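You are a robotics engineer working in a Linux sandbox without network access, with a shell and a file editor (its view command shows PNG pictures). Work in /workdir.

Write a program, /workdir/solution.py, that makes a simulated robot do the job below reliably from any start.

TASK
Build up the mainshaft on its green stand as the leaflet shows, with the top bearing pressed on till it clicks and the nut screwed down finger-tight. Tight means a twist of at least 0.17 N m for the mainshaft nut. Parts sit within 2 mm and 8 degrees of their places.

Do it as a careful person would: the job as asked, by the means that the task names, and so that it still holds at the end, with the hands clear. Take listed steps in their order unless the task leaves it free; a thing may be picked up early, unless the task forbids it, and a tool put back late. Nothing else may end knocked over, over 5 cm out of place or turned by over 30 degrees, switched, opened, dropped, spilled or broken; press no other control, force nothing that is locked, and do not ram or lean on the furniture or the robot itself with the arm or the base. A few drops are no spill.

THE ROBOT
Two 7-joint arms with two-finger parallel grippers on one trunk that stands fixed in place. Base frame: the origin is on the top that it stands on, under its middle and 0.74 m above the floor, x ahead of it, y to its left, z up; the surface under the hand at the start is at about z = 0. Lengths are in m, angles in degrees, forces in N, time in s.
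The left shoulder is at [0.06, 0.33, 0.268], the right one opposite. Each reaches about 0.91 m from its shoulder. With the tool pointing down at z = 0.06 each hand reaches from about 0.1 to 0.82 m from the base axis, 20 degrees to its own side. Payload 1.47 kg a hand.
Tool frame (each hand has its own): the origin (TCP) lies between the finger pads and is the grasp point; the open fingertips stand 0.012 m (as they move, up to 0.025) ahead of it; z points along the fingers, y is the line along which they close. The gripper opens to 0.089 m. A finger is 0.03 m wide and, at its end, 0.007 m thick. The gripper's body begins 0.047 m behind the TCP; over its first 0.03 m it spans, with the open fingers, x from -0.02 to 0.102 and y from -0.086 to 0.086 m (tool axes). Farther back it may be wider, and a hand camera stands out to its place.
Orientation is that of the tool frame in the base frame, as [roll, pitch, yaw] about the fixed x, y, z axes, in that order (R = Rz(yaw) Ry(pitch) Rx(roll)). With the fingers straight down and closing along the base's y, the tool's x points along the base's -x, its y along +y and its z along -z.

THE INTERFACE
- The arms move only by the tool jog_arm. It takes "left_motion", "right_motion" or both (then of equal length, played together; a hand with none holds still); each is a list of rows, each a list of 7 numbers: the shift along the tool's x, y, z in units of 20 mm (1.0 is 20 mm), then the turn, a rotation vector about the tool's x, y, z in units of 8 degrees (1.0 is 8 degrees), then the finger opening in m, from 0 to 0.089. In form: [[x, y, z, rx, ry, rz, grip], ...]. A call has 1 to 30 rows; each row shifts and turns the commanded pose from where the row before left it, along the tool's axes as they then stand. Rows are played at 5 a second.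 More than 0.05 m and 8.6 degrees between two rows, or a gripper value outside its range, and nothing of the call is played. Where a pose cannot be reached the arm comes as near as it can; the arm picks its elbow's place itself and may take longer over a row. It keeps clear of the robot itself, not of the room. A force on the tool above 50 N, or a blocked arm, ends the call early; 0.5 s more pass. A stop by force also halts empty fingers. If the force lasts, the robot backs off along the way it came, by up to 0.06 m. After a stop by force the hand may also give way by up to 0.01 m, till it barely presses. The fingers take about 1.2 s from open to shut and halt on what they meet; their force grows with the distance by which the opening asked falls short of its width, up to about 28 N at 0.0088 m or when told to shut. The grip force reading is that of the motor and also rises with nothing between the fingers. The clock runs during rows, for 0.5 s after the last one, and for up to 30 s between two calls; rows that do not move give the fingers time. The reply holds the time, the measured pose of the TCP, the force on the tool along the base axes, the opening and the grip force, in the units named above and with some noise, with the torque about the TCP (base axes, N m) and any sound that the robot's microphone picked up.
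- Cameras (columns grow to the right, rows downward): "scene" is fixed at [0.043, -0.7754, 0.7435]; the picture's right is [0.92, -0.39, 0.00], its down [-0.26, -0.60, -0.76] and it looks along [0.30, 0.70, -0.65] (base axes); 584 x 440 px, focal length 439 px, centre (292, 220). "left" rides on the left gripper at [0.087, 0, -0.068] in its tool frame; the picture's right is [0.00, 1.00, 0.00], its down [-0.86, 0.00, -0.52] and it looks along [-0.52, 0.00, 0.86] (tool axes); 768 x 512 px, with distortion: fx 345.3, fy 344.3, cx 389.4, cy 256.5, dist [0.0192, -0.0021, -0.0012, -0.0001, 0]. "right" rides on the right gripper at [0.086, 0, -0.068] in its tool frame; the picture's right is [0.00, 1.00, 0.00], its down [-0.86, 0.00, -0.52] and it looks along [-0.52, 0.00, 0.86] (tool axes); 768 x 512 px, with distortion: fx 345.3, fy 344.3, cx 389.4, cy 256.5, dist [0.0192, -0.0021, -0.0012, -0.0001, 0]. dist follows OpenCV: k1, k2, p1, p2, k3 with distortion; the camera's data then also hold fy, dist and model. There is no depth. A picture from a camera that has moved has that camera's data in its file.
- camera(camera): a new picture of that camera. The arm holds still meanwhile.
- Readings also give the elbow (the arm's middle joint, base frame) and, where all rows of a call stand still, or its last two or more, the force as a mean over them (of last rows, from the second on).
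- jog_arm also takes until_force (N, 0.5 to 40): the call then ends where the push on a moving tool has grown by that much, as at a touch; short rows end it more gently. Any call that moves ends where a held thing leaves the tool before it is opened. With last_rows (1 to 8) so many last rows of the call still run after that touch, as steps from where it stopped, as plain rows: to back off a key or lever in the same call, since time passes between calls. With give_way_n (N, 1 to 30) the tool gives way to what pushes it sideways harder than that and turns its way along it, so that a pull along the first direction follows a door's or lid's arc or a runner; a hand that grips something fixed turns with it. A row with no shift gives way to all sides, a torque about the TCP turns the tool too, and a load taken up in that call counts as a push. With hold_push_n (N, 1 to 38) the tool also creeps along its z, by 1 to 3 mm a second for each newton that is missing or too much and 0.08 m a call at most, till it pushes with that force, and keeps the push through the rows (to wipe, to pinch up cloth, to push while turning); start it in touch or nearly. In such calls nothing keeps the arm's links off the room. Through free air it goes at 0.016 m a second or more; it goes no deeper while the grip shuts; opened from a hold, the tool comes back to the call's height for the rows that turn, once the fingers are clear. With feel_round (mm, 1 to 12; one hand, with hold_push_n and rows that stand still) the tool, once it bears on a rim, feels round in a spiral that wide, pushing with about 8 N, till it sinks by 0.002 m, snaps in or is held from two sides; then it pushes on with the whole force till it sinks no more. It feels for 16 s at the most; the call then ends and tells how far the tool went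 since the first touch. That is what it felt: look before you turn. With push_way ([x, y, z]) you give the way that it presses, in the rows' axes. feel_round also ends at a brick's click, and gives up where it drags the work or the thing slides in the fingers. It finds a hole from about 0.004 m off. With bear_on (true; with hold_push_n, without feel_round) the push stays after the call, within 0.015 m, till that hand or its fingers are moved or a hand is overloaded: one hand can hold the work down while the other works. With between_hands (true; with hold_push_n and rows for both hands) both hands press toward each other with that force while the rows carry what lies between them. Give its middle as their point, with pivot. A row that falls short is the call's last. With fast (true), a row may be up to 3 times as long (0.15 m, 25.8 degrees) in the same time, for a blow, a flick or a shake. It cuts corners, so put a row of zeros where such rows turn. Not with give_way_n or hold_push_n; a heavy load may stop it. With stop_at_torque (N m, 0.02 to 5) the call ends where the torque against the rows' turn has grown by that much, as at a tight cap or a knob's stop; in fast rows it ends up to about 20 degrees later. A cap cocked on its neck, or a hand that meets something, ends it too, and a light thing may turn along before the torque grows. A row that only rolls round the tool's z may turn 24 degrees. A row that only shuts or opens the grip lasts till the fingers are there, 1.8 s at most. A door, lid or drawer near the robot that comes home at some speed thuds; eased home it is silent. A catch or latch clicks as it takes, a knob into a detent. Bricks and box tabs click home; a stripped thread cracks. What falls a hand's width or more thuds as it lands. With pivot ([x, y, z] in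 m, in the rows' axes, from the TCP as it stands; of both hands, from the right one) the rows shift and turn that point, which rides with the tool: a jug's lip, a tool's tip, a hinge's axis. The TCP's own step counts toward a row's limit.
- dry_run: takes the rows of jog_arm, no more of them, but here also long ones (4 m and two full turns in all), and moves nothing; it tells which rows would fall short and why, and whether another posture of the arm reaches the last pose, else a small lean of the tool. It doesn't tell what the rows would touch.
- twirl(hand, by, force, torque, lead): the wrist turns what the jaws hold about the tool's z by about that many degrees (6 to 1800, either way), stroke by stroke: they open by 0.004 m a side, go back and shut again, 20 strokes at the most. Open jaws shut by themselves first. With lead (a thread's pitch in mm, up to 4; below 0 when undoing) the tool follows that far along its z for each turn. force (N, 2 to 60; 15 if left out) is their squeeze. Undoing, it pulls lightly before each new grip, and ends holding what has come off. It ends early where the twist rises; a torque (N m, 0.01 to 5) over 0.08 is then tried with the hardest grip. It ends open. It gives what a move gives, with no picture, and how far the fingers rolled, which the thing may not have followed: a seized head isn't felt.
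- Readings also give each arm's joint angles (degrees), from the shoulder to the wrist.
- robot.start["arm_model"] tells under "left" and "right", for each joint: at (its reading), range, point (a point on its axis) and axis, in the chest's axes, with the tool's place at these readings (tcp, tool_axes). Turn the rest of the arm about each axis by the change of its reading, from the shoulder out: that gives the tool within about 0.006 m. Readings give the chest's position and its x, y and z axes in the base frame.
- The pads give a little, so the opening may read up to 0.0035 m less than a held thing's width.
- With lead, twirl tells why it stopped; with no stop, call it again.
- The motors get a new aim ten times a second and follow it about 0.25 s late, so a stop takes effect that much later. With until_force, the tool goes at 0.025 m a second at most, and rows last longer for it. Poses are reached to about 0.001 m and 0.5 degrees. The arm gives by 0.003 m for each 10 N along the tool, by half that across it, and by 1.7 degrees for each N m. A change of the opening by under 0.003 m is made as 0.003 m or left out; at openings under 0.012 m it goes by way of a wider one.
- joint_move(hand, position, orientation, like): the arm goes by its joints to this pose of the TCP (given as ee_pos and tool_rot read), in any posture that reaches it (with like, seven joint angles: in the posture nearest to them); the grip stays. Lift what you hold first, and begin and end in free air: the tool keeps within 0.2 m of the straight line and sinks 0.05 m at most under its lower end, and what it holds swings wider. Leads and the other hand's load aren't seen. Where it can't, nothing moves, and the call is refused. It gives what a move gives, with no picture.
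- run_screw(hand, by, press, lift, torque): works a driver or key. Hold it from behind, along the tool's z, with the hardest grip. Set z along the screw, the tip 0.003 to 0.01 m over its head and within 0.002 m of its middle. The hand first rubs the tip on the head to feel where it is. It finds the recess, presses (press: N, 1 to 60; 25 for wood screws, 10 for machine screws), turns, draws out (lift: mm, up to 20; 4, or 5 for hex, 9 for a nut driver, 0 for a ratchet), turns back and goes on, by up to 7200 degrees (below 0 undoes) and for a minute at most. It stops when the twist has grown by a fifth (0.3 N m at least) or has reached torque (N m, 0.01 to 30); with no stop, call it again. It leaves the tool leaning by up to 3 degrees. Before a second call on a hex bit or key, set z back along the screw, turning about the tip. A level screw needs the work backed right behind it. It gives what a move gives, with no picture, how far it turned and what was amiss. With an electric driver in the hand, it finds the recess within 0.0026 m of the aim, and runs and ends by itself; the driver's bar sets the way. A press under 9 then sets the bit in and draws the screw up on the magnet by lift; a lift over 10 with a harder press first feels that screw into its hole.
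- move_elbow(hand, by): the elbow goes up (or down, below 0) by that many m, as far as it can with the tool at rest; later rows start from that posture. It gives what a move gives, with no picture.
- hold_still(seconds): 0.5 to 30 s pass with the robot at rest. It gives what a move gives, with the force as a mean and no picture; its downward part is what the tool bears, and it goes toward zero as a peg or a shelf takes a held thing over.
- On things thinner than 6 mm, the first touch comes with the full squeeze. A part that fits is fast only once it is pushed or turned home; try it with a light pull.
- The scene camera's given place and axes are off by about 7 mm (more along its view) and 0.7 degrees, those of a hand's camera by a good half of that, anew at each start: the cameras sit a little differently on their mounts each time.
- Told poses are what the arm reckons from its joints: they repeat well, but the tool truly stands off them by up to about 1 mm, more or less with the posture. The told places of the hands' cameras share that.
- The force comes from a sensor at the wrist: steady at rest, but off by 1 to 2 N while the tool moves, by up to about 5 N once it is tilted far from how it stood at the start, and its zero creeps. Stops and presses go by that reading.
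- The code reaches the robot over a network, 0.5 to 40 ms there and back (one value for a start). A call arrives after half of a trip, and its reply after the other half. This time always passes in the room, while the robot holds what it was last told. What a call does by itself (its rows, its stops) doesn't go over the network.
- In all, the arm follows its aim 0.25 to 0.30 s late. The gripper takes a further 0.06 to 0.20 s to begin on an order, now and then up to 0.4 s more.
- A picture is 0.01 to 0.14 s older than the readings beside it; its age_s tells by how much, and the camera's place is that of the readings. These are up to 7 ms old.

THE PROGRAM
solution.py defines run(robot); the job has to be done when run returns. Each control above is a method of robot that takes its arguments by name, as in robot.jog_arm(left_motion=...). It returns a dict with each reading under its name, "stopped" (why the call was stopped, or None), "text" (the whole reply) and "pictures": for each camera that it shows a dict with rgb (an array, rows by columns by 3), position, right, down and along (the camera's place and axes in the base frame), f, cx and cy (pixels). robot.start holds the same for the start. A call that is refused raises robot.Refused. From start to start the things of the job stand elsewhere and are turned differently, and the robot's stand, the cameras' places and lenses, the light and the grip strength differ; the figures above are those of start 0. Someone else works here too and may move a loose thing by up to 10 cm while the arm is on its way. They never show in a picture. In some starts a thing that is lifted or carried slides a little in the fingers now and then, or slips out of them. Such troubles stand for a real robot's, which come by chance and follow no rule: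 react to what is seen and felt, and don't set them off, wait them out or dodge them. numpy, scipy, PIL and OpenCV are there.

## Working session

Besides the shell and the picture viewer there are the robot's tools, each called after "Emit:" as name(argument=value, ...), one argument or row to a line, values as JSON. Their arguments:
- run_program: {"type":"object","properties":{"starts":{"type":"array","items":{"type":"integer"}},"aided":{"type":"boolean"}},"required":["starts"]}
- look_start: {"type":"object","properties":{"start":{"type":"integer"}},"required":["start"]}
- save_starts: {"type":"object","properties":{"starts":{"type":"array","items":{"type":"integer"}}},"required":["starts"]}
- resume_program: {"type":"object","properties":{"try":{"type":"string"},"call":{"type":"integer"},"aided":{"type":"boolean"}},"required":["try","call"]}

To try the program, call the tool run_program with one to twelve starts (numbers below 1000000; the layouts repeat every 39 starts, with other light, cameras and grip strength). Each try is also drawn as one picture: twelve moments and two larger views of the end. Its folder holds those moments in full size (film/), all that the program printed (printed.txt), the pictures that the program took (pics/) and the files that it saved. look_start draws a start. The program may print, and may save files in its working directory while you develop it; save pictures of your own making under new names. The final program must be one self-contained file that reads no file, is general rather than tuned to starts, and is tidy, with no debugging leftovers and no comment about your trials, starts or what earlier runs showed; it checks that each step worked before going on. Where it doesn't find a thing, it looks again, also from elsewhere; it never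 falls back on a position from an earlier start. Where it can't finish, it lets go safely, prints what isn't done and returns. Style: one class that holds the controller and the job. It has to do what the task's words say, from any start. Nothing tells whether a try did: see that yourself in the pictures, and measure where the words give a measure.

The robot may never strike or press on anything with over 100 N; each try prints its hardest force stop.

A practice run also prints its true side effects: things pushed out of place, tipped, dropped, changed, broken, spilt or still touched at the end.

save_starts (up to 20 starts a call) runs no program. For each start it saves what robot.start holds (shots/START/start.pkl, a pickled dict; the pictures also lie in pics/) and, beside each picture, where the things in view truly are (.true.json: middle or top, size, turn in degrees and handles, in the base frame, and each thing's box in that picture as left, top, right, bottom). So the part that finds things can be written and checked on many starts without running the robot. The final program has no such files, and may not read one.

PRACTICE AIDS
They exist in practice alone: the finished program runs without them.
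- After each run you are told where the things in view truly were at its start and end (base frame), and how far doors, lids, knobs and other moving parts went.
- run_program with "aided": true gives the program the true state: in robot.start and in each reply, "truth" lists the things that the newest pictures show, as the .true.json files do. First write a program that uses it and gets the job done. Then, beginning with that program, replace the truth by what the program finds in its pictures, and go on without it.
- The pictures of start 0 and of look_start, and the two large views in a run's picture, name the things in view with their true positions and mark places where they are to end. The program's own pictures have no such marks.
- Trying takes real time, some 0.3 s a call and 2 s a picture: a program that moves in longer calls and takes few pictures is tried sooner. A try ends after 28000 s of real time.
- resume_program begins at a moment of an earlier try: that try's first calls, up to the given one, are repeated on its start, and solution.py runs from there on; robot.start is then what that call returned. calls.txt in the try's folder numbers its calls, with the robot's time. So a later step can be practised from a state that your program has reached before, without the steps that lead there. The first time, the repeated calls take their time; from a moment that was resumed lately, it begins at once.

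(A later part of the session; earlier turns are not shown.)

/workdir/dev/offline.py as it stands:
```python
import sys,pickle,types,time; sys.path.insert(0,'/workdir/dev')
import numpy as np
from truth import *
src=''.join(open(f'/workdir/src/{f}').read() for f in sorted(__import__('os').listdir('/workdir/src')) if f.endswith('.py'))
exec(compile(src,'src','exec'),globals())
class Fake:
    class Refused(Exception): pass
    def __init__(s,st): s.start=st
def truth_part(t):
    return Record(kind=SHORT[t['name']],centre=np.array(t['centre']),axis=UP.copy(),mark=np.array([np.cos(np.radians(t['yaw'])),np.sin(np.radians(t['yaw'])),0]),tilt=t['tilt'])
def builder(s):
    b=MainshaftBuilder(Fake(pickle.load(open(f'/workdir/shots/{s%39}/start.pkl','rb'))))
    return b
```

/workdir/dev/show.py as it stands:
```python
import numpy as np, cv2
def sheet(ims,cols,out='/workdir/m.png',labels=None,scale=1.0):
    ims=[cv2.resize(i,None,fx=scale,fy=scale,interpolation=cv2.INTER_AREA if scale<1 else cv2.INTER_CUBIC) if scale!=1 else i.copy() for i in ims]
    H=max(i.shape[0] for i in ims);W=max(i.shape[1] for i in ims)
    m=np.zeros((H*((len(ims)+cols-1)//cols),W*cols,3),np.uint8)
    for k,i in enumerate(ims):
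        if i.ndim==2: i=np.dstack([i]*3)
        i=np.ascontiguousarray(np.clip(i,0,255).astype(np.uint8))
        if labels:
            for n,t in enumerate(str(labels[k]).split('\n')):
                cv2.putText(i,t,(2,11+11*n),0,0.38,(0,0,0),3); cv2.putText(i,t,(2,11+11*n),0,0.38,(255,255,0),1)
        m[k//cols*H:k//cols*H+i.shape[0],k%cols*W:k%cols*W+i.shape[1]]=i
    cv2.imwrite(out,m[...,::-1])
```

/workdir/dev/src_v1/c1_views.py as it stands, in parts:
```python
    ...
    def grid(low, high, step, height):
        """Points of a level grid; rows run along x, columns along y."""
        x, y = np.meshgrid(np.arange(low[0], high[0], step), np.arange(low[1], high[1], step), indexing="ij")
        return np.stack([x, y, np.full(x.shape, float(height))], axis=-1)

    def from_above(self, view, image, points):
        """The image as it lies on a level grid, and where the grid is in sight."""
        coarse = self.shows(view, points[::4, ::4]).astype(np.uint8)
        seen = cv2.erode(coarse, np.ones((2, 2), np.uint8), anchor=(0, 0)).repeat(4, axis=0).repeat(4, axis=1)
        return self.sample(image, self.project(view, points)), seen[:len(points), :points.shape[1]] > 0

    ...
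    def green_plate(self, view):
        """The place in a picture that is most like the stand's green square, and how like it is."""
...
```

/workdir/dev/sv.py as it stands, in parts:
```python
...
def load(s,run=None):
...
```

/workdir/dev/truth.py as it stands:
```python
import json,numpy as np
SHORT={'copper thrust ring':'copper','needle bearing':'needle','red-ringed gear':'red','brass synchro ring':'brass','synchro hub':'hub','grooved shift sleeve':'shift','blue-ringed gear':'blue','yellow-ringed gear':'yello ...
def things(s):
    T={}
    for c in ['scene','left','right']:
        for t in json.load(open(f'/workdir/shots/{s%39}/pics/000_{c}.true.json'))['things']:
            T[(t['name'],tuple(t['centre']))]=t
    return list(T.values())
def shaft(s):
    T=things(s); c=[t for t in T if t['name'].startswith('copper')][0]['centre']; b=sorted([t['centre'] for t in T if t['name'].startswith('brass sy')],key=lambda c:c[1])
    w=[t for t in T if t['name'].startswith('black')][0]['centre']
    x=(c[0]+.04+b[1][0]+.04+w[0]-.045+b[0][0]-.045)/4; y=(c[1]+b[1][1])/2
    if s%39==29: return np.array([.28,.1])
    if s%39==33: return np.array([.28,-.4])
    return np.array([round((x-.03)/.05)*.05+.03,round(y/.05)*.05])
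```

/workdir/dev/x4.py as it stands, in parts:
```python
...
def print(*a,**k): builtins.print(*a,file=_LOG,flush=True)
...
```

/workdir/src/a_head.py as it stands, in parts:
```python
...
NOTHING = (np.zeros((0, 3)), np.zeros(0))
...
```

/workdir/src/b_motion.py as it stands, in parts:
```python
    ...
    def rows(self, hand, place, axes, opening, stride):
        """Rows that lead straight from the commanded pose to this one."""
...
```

```bash
cd /workdir; ls runs/051_start1126/pics | head -12; head -12 runs/051_start1126/calls.txt; cat > /tmp/k.py <<'EOF'
import sys,json,os; sys.path.insert(0,'/workdir/dev')
from ck import *
from show import sheet
import truth as TR
def view_of(b,f):
    j=json.load(open(f[:-4]+'.json')); j=j.get('camera',j) if isinstance(j.get('camera'),dict) else j
    v=Record(hand=f.split('_')[-1][:-4],rgb=cv2.imread(f)[...,::-1].copy(),blockers=NOTHING,eye=np.array(j['position']),axes=np.array([j['right'],j['down'],j['along']]),focal=np.array([j['f'],j.get('fy',j['f'])]),centre=np.array([j['cx'],j['cy']]),dist=np.array(j.get('dist',[0]*5),float))
    return v
if __name__=='__main__':
    b=builder(1126); print(TR.shaft(1126)); ims=[]
    F=sorted(glob.glob('/workdir/runs/051_start1126/pics/*.png'))[:6]
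    for f in F:
        v=view_of(b,f); print(f[-16:],b.green_plate(v)); ims.append(v.rgb)
    sheet(ims,3,scale=0.6)
EOF
python /tmp/k.py
```

```text
000_left.json
000_left.png
000_right.json
000_right.png
000_scene.json
000_scene.png
002_right.json
002_right.png
007_left.json
007_left.png
010_left.json
010_left.png
1 3.6 s joint_move
2 3.6 s camera
3 6.1 s joint_move
4 7.7 s joint_move
5 9.8 s joint_move
6 9.8 s camera
7 11.7 s joint_move
8 11.7 s camera
9 13.6 s joint_move
10 13.6 s camera
11 15.5 s joint_move
12 15.5 s camera
[ 0.28 -0.4 ]
ics/000_left.png (array([ 0.28 , -0.396]), np.float32(0.74423075))
cs/000_right.png (array([ 0.276, -0.402]), np.float32(0.7865385))
cs/000_scene.png (array([ 0.282, -0.398]), np.float32(0.8211317))
cs/002_right.png (array([ 0.286, -0.396]), np.float32(0.69679487))
ics/007_left.png (array([0.29 , 0.132]), np.float32(0.35601237))
ics/010_left.png (array([0.292, 0.134]), np.float32(0.50015473))
```

View /workdir/m.png

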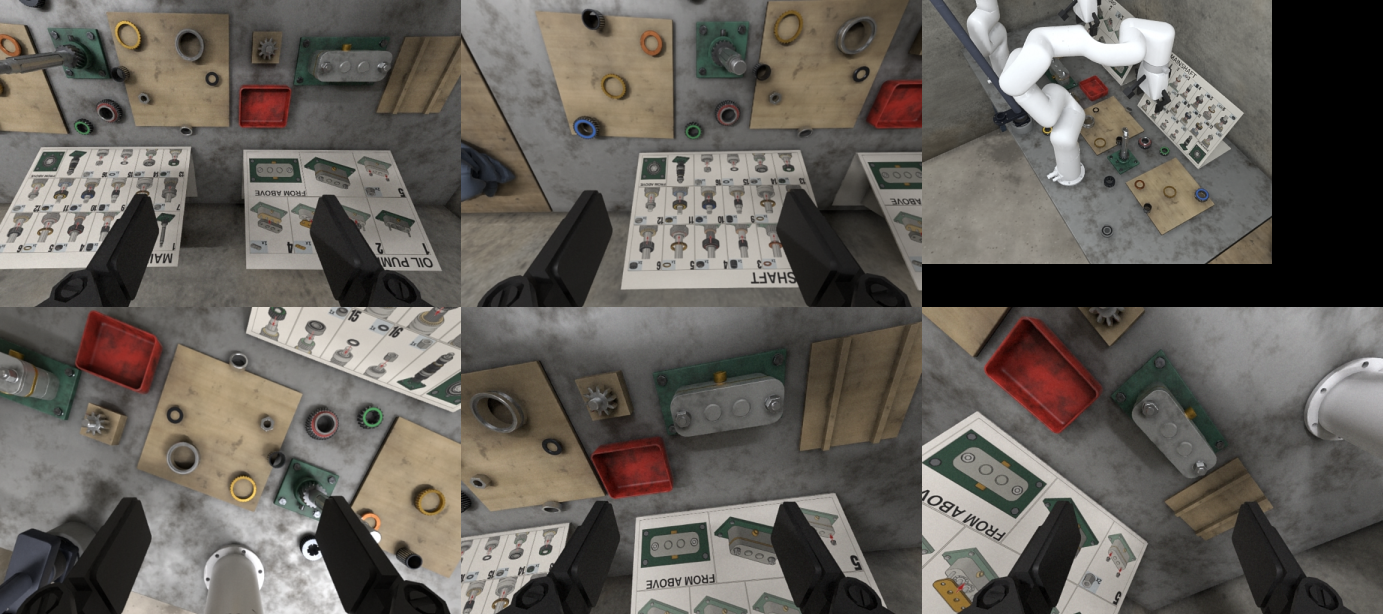

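```bash
cd /workdir; ls shots | wc -l; cat src/c2_calib.py | head -80; cat > /tmp/l.py <<'EOF'
import sys,json,os; sys.path.insert(0,'/workdir/dev'); sys.path.insert(0,'/tmp')
from ck import *
import truth as TR
def lmap(self,view):
    points = self.grid((0.05, -0.65), (0.48, 0.4), 0.002, 0.01)
    rgb, seen = self.from_above(view, cv2.GaussianBlur(view.rgb.astype(np.float32), (0, 0), 1.2), points)
    seen[[0, -1]] = seen[:, [0, -1]] = False
    red, green, blue = np.moveaxis(rgb + 6, -1, 0)
    mask = ((green > 1.12 * red) & (green > 1.03 * blue)).astype(np.float32)
    inside, outside = mask * seen, np.maximum(mask, ~seen).astype(np.float32)
    def band(image, small, large):
        sums = [cv2.boxFilter(image, -1, (side, side), normalize=False, borderType=cv2.BORDER_REPLICATE) for side in (small, large)]
        return (sums[1] - sums[0]) / (large ** 2 - small ** 2)
    return points,band(inside, 29, 49) - 2 * band(outside, 53, 63)
from k import view_of
seen=set(); rows=[]
for d in sorted(glob.glob('/workdir/runs/04[0-8]_*')+glob.glob('/workdir/runs/051_*')+glob.glob('/workdir/runs/03[0-9]_*')):
    s=int(d.split('start')[-1])
    if s in seen or not os.path.exists(d+'/pics/000_scene.png') or 'joint_move' not in open(d+'/calls.txt').readline(): continue
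    seen.add(s); b=builder(s); S=TR.shaft(s); out=[]
    for f in sorted(glob.glob(d+'/pics/*.png'))[:4]:
        P,L=lmap(b,view_of(b,f)); near=np.linalg.norm(P[...,:2]-S,axis=-1)<0.03
        out+=[L[near].max(),L[~(np.linalg.norm(P[...,:2]-S,axis=-1)<0.08)].max()]
    rows.append((s,*out))
R=np.array(rows); np.set_printoptions(precision=2,suppress=True,linewidth=200)
for i,n in enumerate(('left','right','scene','first')):
    print(n,'true pct',np.percentile(R[:,1+2*i],[0,10,25,50,90]),'false pct',np.percentile(R[:,2+2*i],[50,90,97,100]))
print(len(R)); o=np.argsort(np.sort(R[:,1:7:2],axis=1)[:,-1]); print(R[o[:12]])
EOF
python /tmp/l.py
```

```text
40

    def bench_grid(self, step, height):
        """A level grid over the part of the bench on which the parts may lie."""
        x, y = self.stand
        return self.grid((-0.06, y - 0.52), (x + 0.28, y + 0.54), step, height)

    def bench_grey(self, views):
        """The colour that the grey bench has in these pictures."""
        points = self.bench_grid(0.01, 0).reshape(-1, 3)
        colours = np.vstack([self.sample(view.rgb, self.project(view, points))[self.shows(view, points)]
                             for view in views]) + 8.0
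        warmth = colours[:, 0] / colours[:, 2]
        return np.median(colours[warmth < np.percentile(warmth, 45)], axis=0)

    def tint(self, view, colours):
        """Colours beside the bench's: the logarithms of red and of blue over green, and of the brightness."""
        mix = np.array([[1, 0, 1 / 3], [-1, -1, 1 / 3], [0, 1, 1 / 3]])
        return np.log((colours + 8.0) / self.arms[view.hand].grey) @ mix

    def common_marks(self, views):
        """Marks on the bench that show in two pictures: both indices, and the pixels in each."""
        points, flats, marks = self.bench_grid(0.001, 0.004), [], []
        for view in views:
            flat, seen = self.from_above(view, np.log(view.rgb.mean(axis=2, dtype=np.float32) + 12), points)
            fine = cv2.GaussianBlur(flat, (0, 0), 1.2) - cv2.GaussianBlur(flat, (0, 0), 6)
            seen &= self.unit(view.eye - points)[..., 2] > 0.6
            flats.append(((128 + 127 * np.tanh(fine / 0.15)).astype(np.uint8),
                          cv2.erode(seen.astype(np.uint8), np.ones((25, 25), np.uint8), borderValue=0)))
        for i, j in zip(*np.triu_indices(len(views), 1)):
            (a, in_a), (b, in_b) = flats[i], flats[j]
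            here = cv2.goodFeaturesToTrack(a, 150, 0.002, 14, mask=in_a & in_b, blockSize=9)
            if here is None:
                continue
            there = cv2.calcOpticalFlowPyrLK(a, b, here, None, winSize=(21, 21), maxLevel=2)[0]
            window = np.mgrid[-9:10:2, -9:10:2].reshape(2, -1).T
            patches = [self.sample(image.astype(np.float32), at + window) for image, at in ((a, here), (b, there))]
            alike = np.prod([self.unit(p - p.mean(axis=1, keepdims=True)) for p in patches], axis=0).sum(axis=1)
            good = (alike > 0.85) & (np.linalg.norm(there - here, axis=2)[:, 0] < 25)
            pixels = [self.project(views[k], points[0, 0] + 0.001 * np.c_[at[good, 0, ::-1], np.zeros(good.sum())])
                      for k, at in ((i, here), (j, there))]
            marks += [(i, j, *pair) for pair in np.hstack(pixels)]
        return np.array(marks).reshape(-1, 6)

    def calibrate(self, hand, views, exact):
        """Finds how the camera sits on its mount: the rays to a mark must meet, most of them on the bench.

        The first views, as many as exact tells, differ by a turn of the wrist alone and count most.
        """
        marks = self.common_marks(views)
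        index = marks[:, :2].astype(int).T
        local = [self.rays(views[0], marks[:, 2:4]), self.rays(views[0], marks[:, 4:6])]
        weight = np.where((index < exact).all(axis=0), 1 / 0.0002, 1 / 0.0008)

        def meeting(mount):
            eyes, axes = map(np.array, zip(*(self.mounted(view, mount) for view in views)))
            a, b = (np.einsum("ni,nij->nj", rays, axes[k]) for rays, k in zip(local, index))
            across, base = np.cross(a, b), eyes[index[1]] - eyes[index[0]]
            length = (np.cross(base, b) * across).sum(axis=1) / (across * across).sum(axis=1)
            gap = (base * self.unit(across)).sum(axis=1)
            return gap, eyes[index[0], 2] + length * a[:, 2], np.linalg.norm(across, axis=1)

        def errors(mount, level):
            gap, height, spread = meeting(mount)
            return np.r_[gap * weight, level * (height - ground) * spread / 0.0008, mount / MOUNT_DOUBT]

        mount, ground = np.zeros(6), 0.0
        mount = least_squares(errors, mount, args=(0,), loss="soft_l1", x_scale=0.001).x
        heights = meeting(mount)[1]
        counts = ndimage.gaussian_filter1d(np.histogram(heights, np.arange(-0.02, 0.0301, 0.0005))[0].astype(float), 2)
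        level = -0.01975 + 0.0005 * np.argmax(np.sqrt(counts[:-18] * counts[18:]))
        ground = BOARD * (heights > level + BOARD / 2)
        on_ground = np.abs(heights - level - ground) < 0.003
        mount = least_squares(errors, mount, args=(on_ground,), loss="soft_l1", x_scale=0.001).x
        mount = least_squares(errors, mount, args=(on_ground,), loss="cauchy", x_scale=0.001).x
        self.dbg = (meeting(mount), weight, on_ground, level, ground)  # DEBUG
        self.arms[hand].mount, self.arms[hand].grey = mount, self.bench_grey(views)
        for view in views:
            view.eye, view.axes = self.mounted(view, mount)
left true pct [-1.25 -0.68 -0.27  0.17  0.77] false pct [0.05 0.13 0.47 0.6 ]
right true pct [-0.98 -0.38 -0.25  0.14  0.81] false pct [0.1  0.14 0.16 0.67]
scene true pct [0.29 0.67 0.75 0.8  0.86] false pct [0.14 0.19 0.3  0.57]
first true pct [0.59 0.71 0.75 0.77 0.81] false pct [0.1  0.12 0.13 0.64]
74
[[ 144.      0.51    0.03   -0.12    0.04    0.58    0.      0.69    0.09]
 [ 183.      0.58    0.03    0.2     0.04    0.62    0.12    0.73    0.1 ]
 [1010.      0.32    0.1    -0.01    0.13    0.66    0.09    0.77    0.06]
 [ 191.      0.41    0.12   -0.1     0.11    0.67    0.12    0.75    0.05]
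 [ 187.     -0.18    0.11    0.12    0.09    0.69    0.11    0.76    0.08]
 [ 178.     -0.31    0.02   -0.07    0.1     0.7     0.13    0.73    0.05]
 [ 149.      0.3     0.     -0.15    0.04    0.72    0.11    0.76    0.08]
 [ 159.     -0.28    0.12    0.73    0.14    0.72    0.18    0.7     0.12]
 [ 142.      0.73    0.07   -0.18    0.05    0.67    0.09    0.75    0.03]
 [ 136.     -0.57    0.12   -0.28    0.14    0.73    0.16    0.81    0.1 ]
 [ 184.     -1.04    0.08    0.74    0.09    0.39    0.15    0.73    0.1 ]
 [ 122.     -0.57    0.12   -0.68    0.13    0.74    0.15    0.78    0.12]]
```

```bash
cd /workdir; sed -n '/DROPPED nut/,$p' runs/051_start1111/log.txt | cut -c1-170 | head -40; echo; sed -n '/DROPPED washer/,$p' runs/051_start1106/log.txt | cut -c1-170 | grep -v "^=="; echo;  sed -n '/DROPPED nut/,$p' runs/051_start1121/log.txt | cut -c1-130 | grep -v -E "^==|^survey|study"
```

```text
DROPPED nut [ 23.   -1.3 284.3]
Mishap: the mainshaft nut slipped out of the fingers.
== nut 1254.9
survey 16 views 1306.4 {'left': (True, array([ 1. ,  1.6,  1. , -7.8, -5.3,  0.7])), 'right': (True, array([-2. , -0.7,  0.6,  9.7, -3.5, -3. ]))} 2 boards
  nut 529 395 12 t90 0.28
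  study 12s
  #85 on shaft -1.4 0.9/0.25 nut [229.6 -50.4 195.1] tilt 1 score 0.25
  #86 on shaft -1.4 0.9/0.25 nut [229.6 -50.4 195.1] tilt 1 score 0.25
plan left 90.30904916488059 -42 0.018 3.88 [ -27.   26.   -2.  108.   39.   74. -139.]
  #87 sight nut [528.9 376.6   8.1] tilt 83 score 0.11
Mishap: the mainshaft nut is not where it was seen.
== nut 1335.0
survey 16 views 1386.8 {'left': (True, array([ 1. ,  1.6,  1. , -7.8, -5.3,  0.7])), 'right': (True, array([-2. , -0.7,  0.6,  9.7, -3.5, -3. ]))} 2 boards
  nut 57 22 12 t90 0.51
  study 12s
Mishap: no way was found to the mainshaft nut.
== nut 1386.8
survey 16 views 1446.7 {'left': (True, array([ 1. ,  1.6,  1. , -7.8, -5.3,  0.7])), 'right': (True, array([-2. , -0.7,  0.6,  9.7, -3.5, -3. ]))} 2 boards
  nut 358 -57 12 t86 0.43
  study 12s
plan left 172.2982891046134 0 0.018 3.49 [ 87.  15. -36. 122.  13.  46.  36.]
  #88 sight nut [357.7 -57.6  11.4] tilt 90 score 0.63
  #89 sight nut [357.7 -57.3  12.4] tilt 89 score 0.75
  closed l 357.1 -56.9 29.3  F [0.4, -0.2, 0.2] 0.0 w 0.0276 28.1 
  put down pitch -91 l 331.4 -173.2 34.5 TOUCH F [0.0, 3.2, 0.1] 0.18 w 0.0276 27.9 
plan right 210.10000000000002 0 0.018 0.37 [ 29. -23.   0. 160.   0.  44.  -2.]
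  #90 sight nut [ 326.3 -183.1   15.7] tilt 1 score 1.01
  #91 sight nut [ 325.8 -183.5   15.3] tilt 1 score 1.00
  closed r 325.3 -183.3 37.0  F [-0.9, 0.1, -0.2] 0.02 w 0.024 28.6 
  #92 held nut [230.8 -50.1 261.8] tilt 0 score 0.90
     held [ 0.5  0.  21.5] -> [ 0.4  0.  21.4] pitch 0.1 -> -0.0
     PEEK nut r off [0.  0.  0.1] tool xy [0. 0.] tilt 0 yaw -150.0
  lower 188.0 -> 199.2 r 229.6 -50.6 227.1 TOUCH F [-0.7, -0.5, -0.1] 0.0 w 0.024 27.7 
  #93 on shaft 9.4 0.5/0.46 nut [230.4 -50.5 205.9] tilt 1 score 0.69
  #94 on shaft 9.4 0.5/0.46 nut [230.4 -50.5 205.9] tilt 1 score 0.69
  twirl r 230.0 -50.1 222.9  F [-0.8, -0.6, -0.3] 0.01 w 0.0372 0.2 ['fingers rolled: 1080.0', 'strokes: 7']
  twirl r 230.4 -50.3 218.1  F [-1.0, -0.5, -0.3] 0.0 w 0.0413 0.0 ['fingers rolled: 1080.0', 'strokes: 7']
  STOP 1682.1 the twist at the wrist rose to the torque asked for
  twirl r 230.2 -49.8 218.0 the twist at the wrist rose to the torque asked for F [-1.0, -0.4, -0.2] 0.0 w 0.0413 0.2 ['fingers rolled: 30.0', 'strokes: 2']
  #95 on shaft 0.4 0.7/0.65 nut [230.3 -50.4 196.9] tilt 0 score 0.65

DROPPED washer [ 28.9  34.  266.7]
Mishap: the lock washer slipped out of the fingers.
survey 19 views 1098.3 {'left': (True, array([ 0.3, -1.2,  0.5,  2. ,  5.7, -0.5])), 'right': (True, array([ 0.1, -1.8, -1.1, 11.7, -1.6, -2. ]))} 2 boards
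  nut 453 96 6 t0 0.61; washer 307 137 17 t22 0.42
  study 17s
  #80 on shaft 1.6 1.9/0.42 washer [280.7 100.  190.1] tilt 10 score 0.49
  #81 on shaft 1.6 1.9/0.42 washer [280.7 100.  190.1] tilt 10 score 0.49
far entry [ 33. -46. -12. 167.  16.  48.  69.]
plan left 240 35 0.018 4.49 [ 40. -35. -15. 171.  22.  32.  64.]
  #82 sight washer [305.1 129.    7.1] tilt 16 score 0.50
Mishap: no way was found to the lock washer.
survey 19 views 1198.5 {'left': (True, array([ 0.3, -1.2,  0.5,  2. ,  5.7, -0.5])), 'right': (True, array([ 0.1, -1.8, -1.1, 11.7, -1.6, -2. ]))} 2 boards
  nut 452 96 6 t0 0.69; washer 307 137 15 t14 0.51
  study 11s
far entry [ -7. -25.  24. 154.  40.  62.  33.]
plan left 225 35 0.018 3.46 [ -6. -20.  26. 156.  42.  55.  31.]
  #83 sight washer [303.1 131.    8.4] tilt 12 score 0.36
Mishap: the lock washer is not where it was seen.
survey 19 views 1284.3 {'left': (True, array([ 0.3, -1.2,  0.5,  2. ,  5.7, -0.5])), 'right': (True, array([ 0.1, -1.8, -1.1, 11.7, -1.6, -2. ]))} 2 boards
  nut 452 95 6 t0 0.78; washer 259 509 7 t22 0.24
  study 13s
plan left 180 -15 0.018 2.41 [-40. -21.   0. 158.  -3.  50. -37.]
  #84 sight washer [263.9 508.9  18.1] tilt 21 score 0.17
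Mishap: the lock washer is not where it was seen.
survey 21 views 1377.4 {'left': (True, array([ 0.3, -1.2,  0.5,  2. ,  5.7, -0.5])), 'right': (True, array([ 0.1, -1.8, -1.1, 11.7, -1.6, -2. ]))} 2 boards
  nut 452 96 6 t0 0.63; washer 322 400 15 t0 0.29
  study 12s
plan left 60 0 0.018 0.6 [ -15.  -31.   -0.  165.   -0.   46. -135.]
  #85 sight washer [323.4 398.5   5.4] tilt 13 score 0.27
Mishap: the lock washer is not where it was seen.
survey 16 views 1443.2 {'left': (True, array([ 0.3, -1.2,  0.5,  2. ,  5.7, -0.5])), 'right': (True, array([ 0.1, -1.8, -1.1, 11.7, -1.6, -2. ]))} 2 boards
  nut 452 96 6 t0 0.79
  study 11s
Mishap: the lock washer was not found.
survey 20 views 1528.0 {'left': (True, array([ 0.3, -1.2,  0.5,  2. ,  5.7, -0.5])), 'right': (True, array([ 0.1, -1.8, -1.1, 11.7, -1.6, -2. ]))} 2 boards
  nut 452 96 6 t0 0.76; washer 307 137 16 t16 0.50
  study 12s
far entry [ -6. -26.  24. 155.  40.  60.  33.]
plan left 225 35 0.018 4.42 [ -5. -22.  26. 157.  43.  54.  31.]
  #86 sight washer [303.9 132.4   9.6] tilt 13 score 0.41
Mishap: the lock washer is not where it was seen.
Not done: lock washer, mainshaft nut.
real 1809 sim 1554.3 needed ['washer', 'nut']

DROPPED nut [ -8.2  -4.7 287.1]
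Mishap: the mainshaft nut slipped out of the fingers.
  nut 37 261 12 t91 0.58
  #102 on shaft -2.2 1.1/0.22 nut [280.6 102.4 194.3] tilt 1 score 0.22
  #103 on shaft -2.2 1.1/0.22 nut [280.6 102.4 194.3] tilt 1 score 0.22
no way True right [  56.   18.   34.  127. -160.   14.  151.]
no way True right [  18.   41.   70.  133. -139.   28.  108.]
Mishap: no way was found to the mainshaft nut.
  nut 42 261 12 t90 0.36
Mishap: no way was found to the mainshaft nut.
  nut 453 376 26 t86 0.27
plan left 184.62792983274855 -15 0.018 3.89 [-41. -18.  37. 156.  25.  25. -21.]
  #104 sight nut [446.6 364.6  22. ] tilt 107 score 0.51
off posture left [ 64.2 -80.6 -74.3 180.   18.8 -60.  -99.3] [  87.   25. -115.  176.  -55.  -46.   39.]
plan left 179.74075212200006 -42 0.018 3.31 [  87.   25. -115.  176.  -55.  -46.   39.]
  #105 sight nut [457.9 363.8  21.4] tilt 83 score 0.23
Mishap: the mainshaft nut is not where it was seen.
  nut 56 254 12 t89 0.39
Mishap: no way was found to the mainshaft nut.
  nut 37 261 12 t90 0.43
no way False right [  18.   41.   70.  133. -140.   27.  107.]
no way True right [  56.   18.   34.  127. -162.   13.  153.]
Mishap: no way was found to the mainshaft nut.
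  nut 564 498 12 t93 0.29
plan left 275.2845393265028 0 0.018 4.1 [-51.  24.  35. 111. -18.  50.  89.]
  #106 sight nut [590.7 499.4   9.8] tilt 103 score 0.32
Mishap: the mainshaft nut is not where it was seen.
Not done: mainshaft nut.
real 2888 sim 2472.9 needed ['nut']
```

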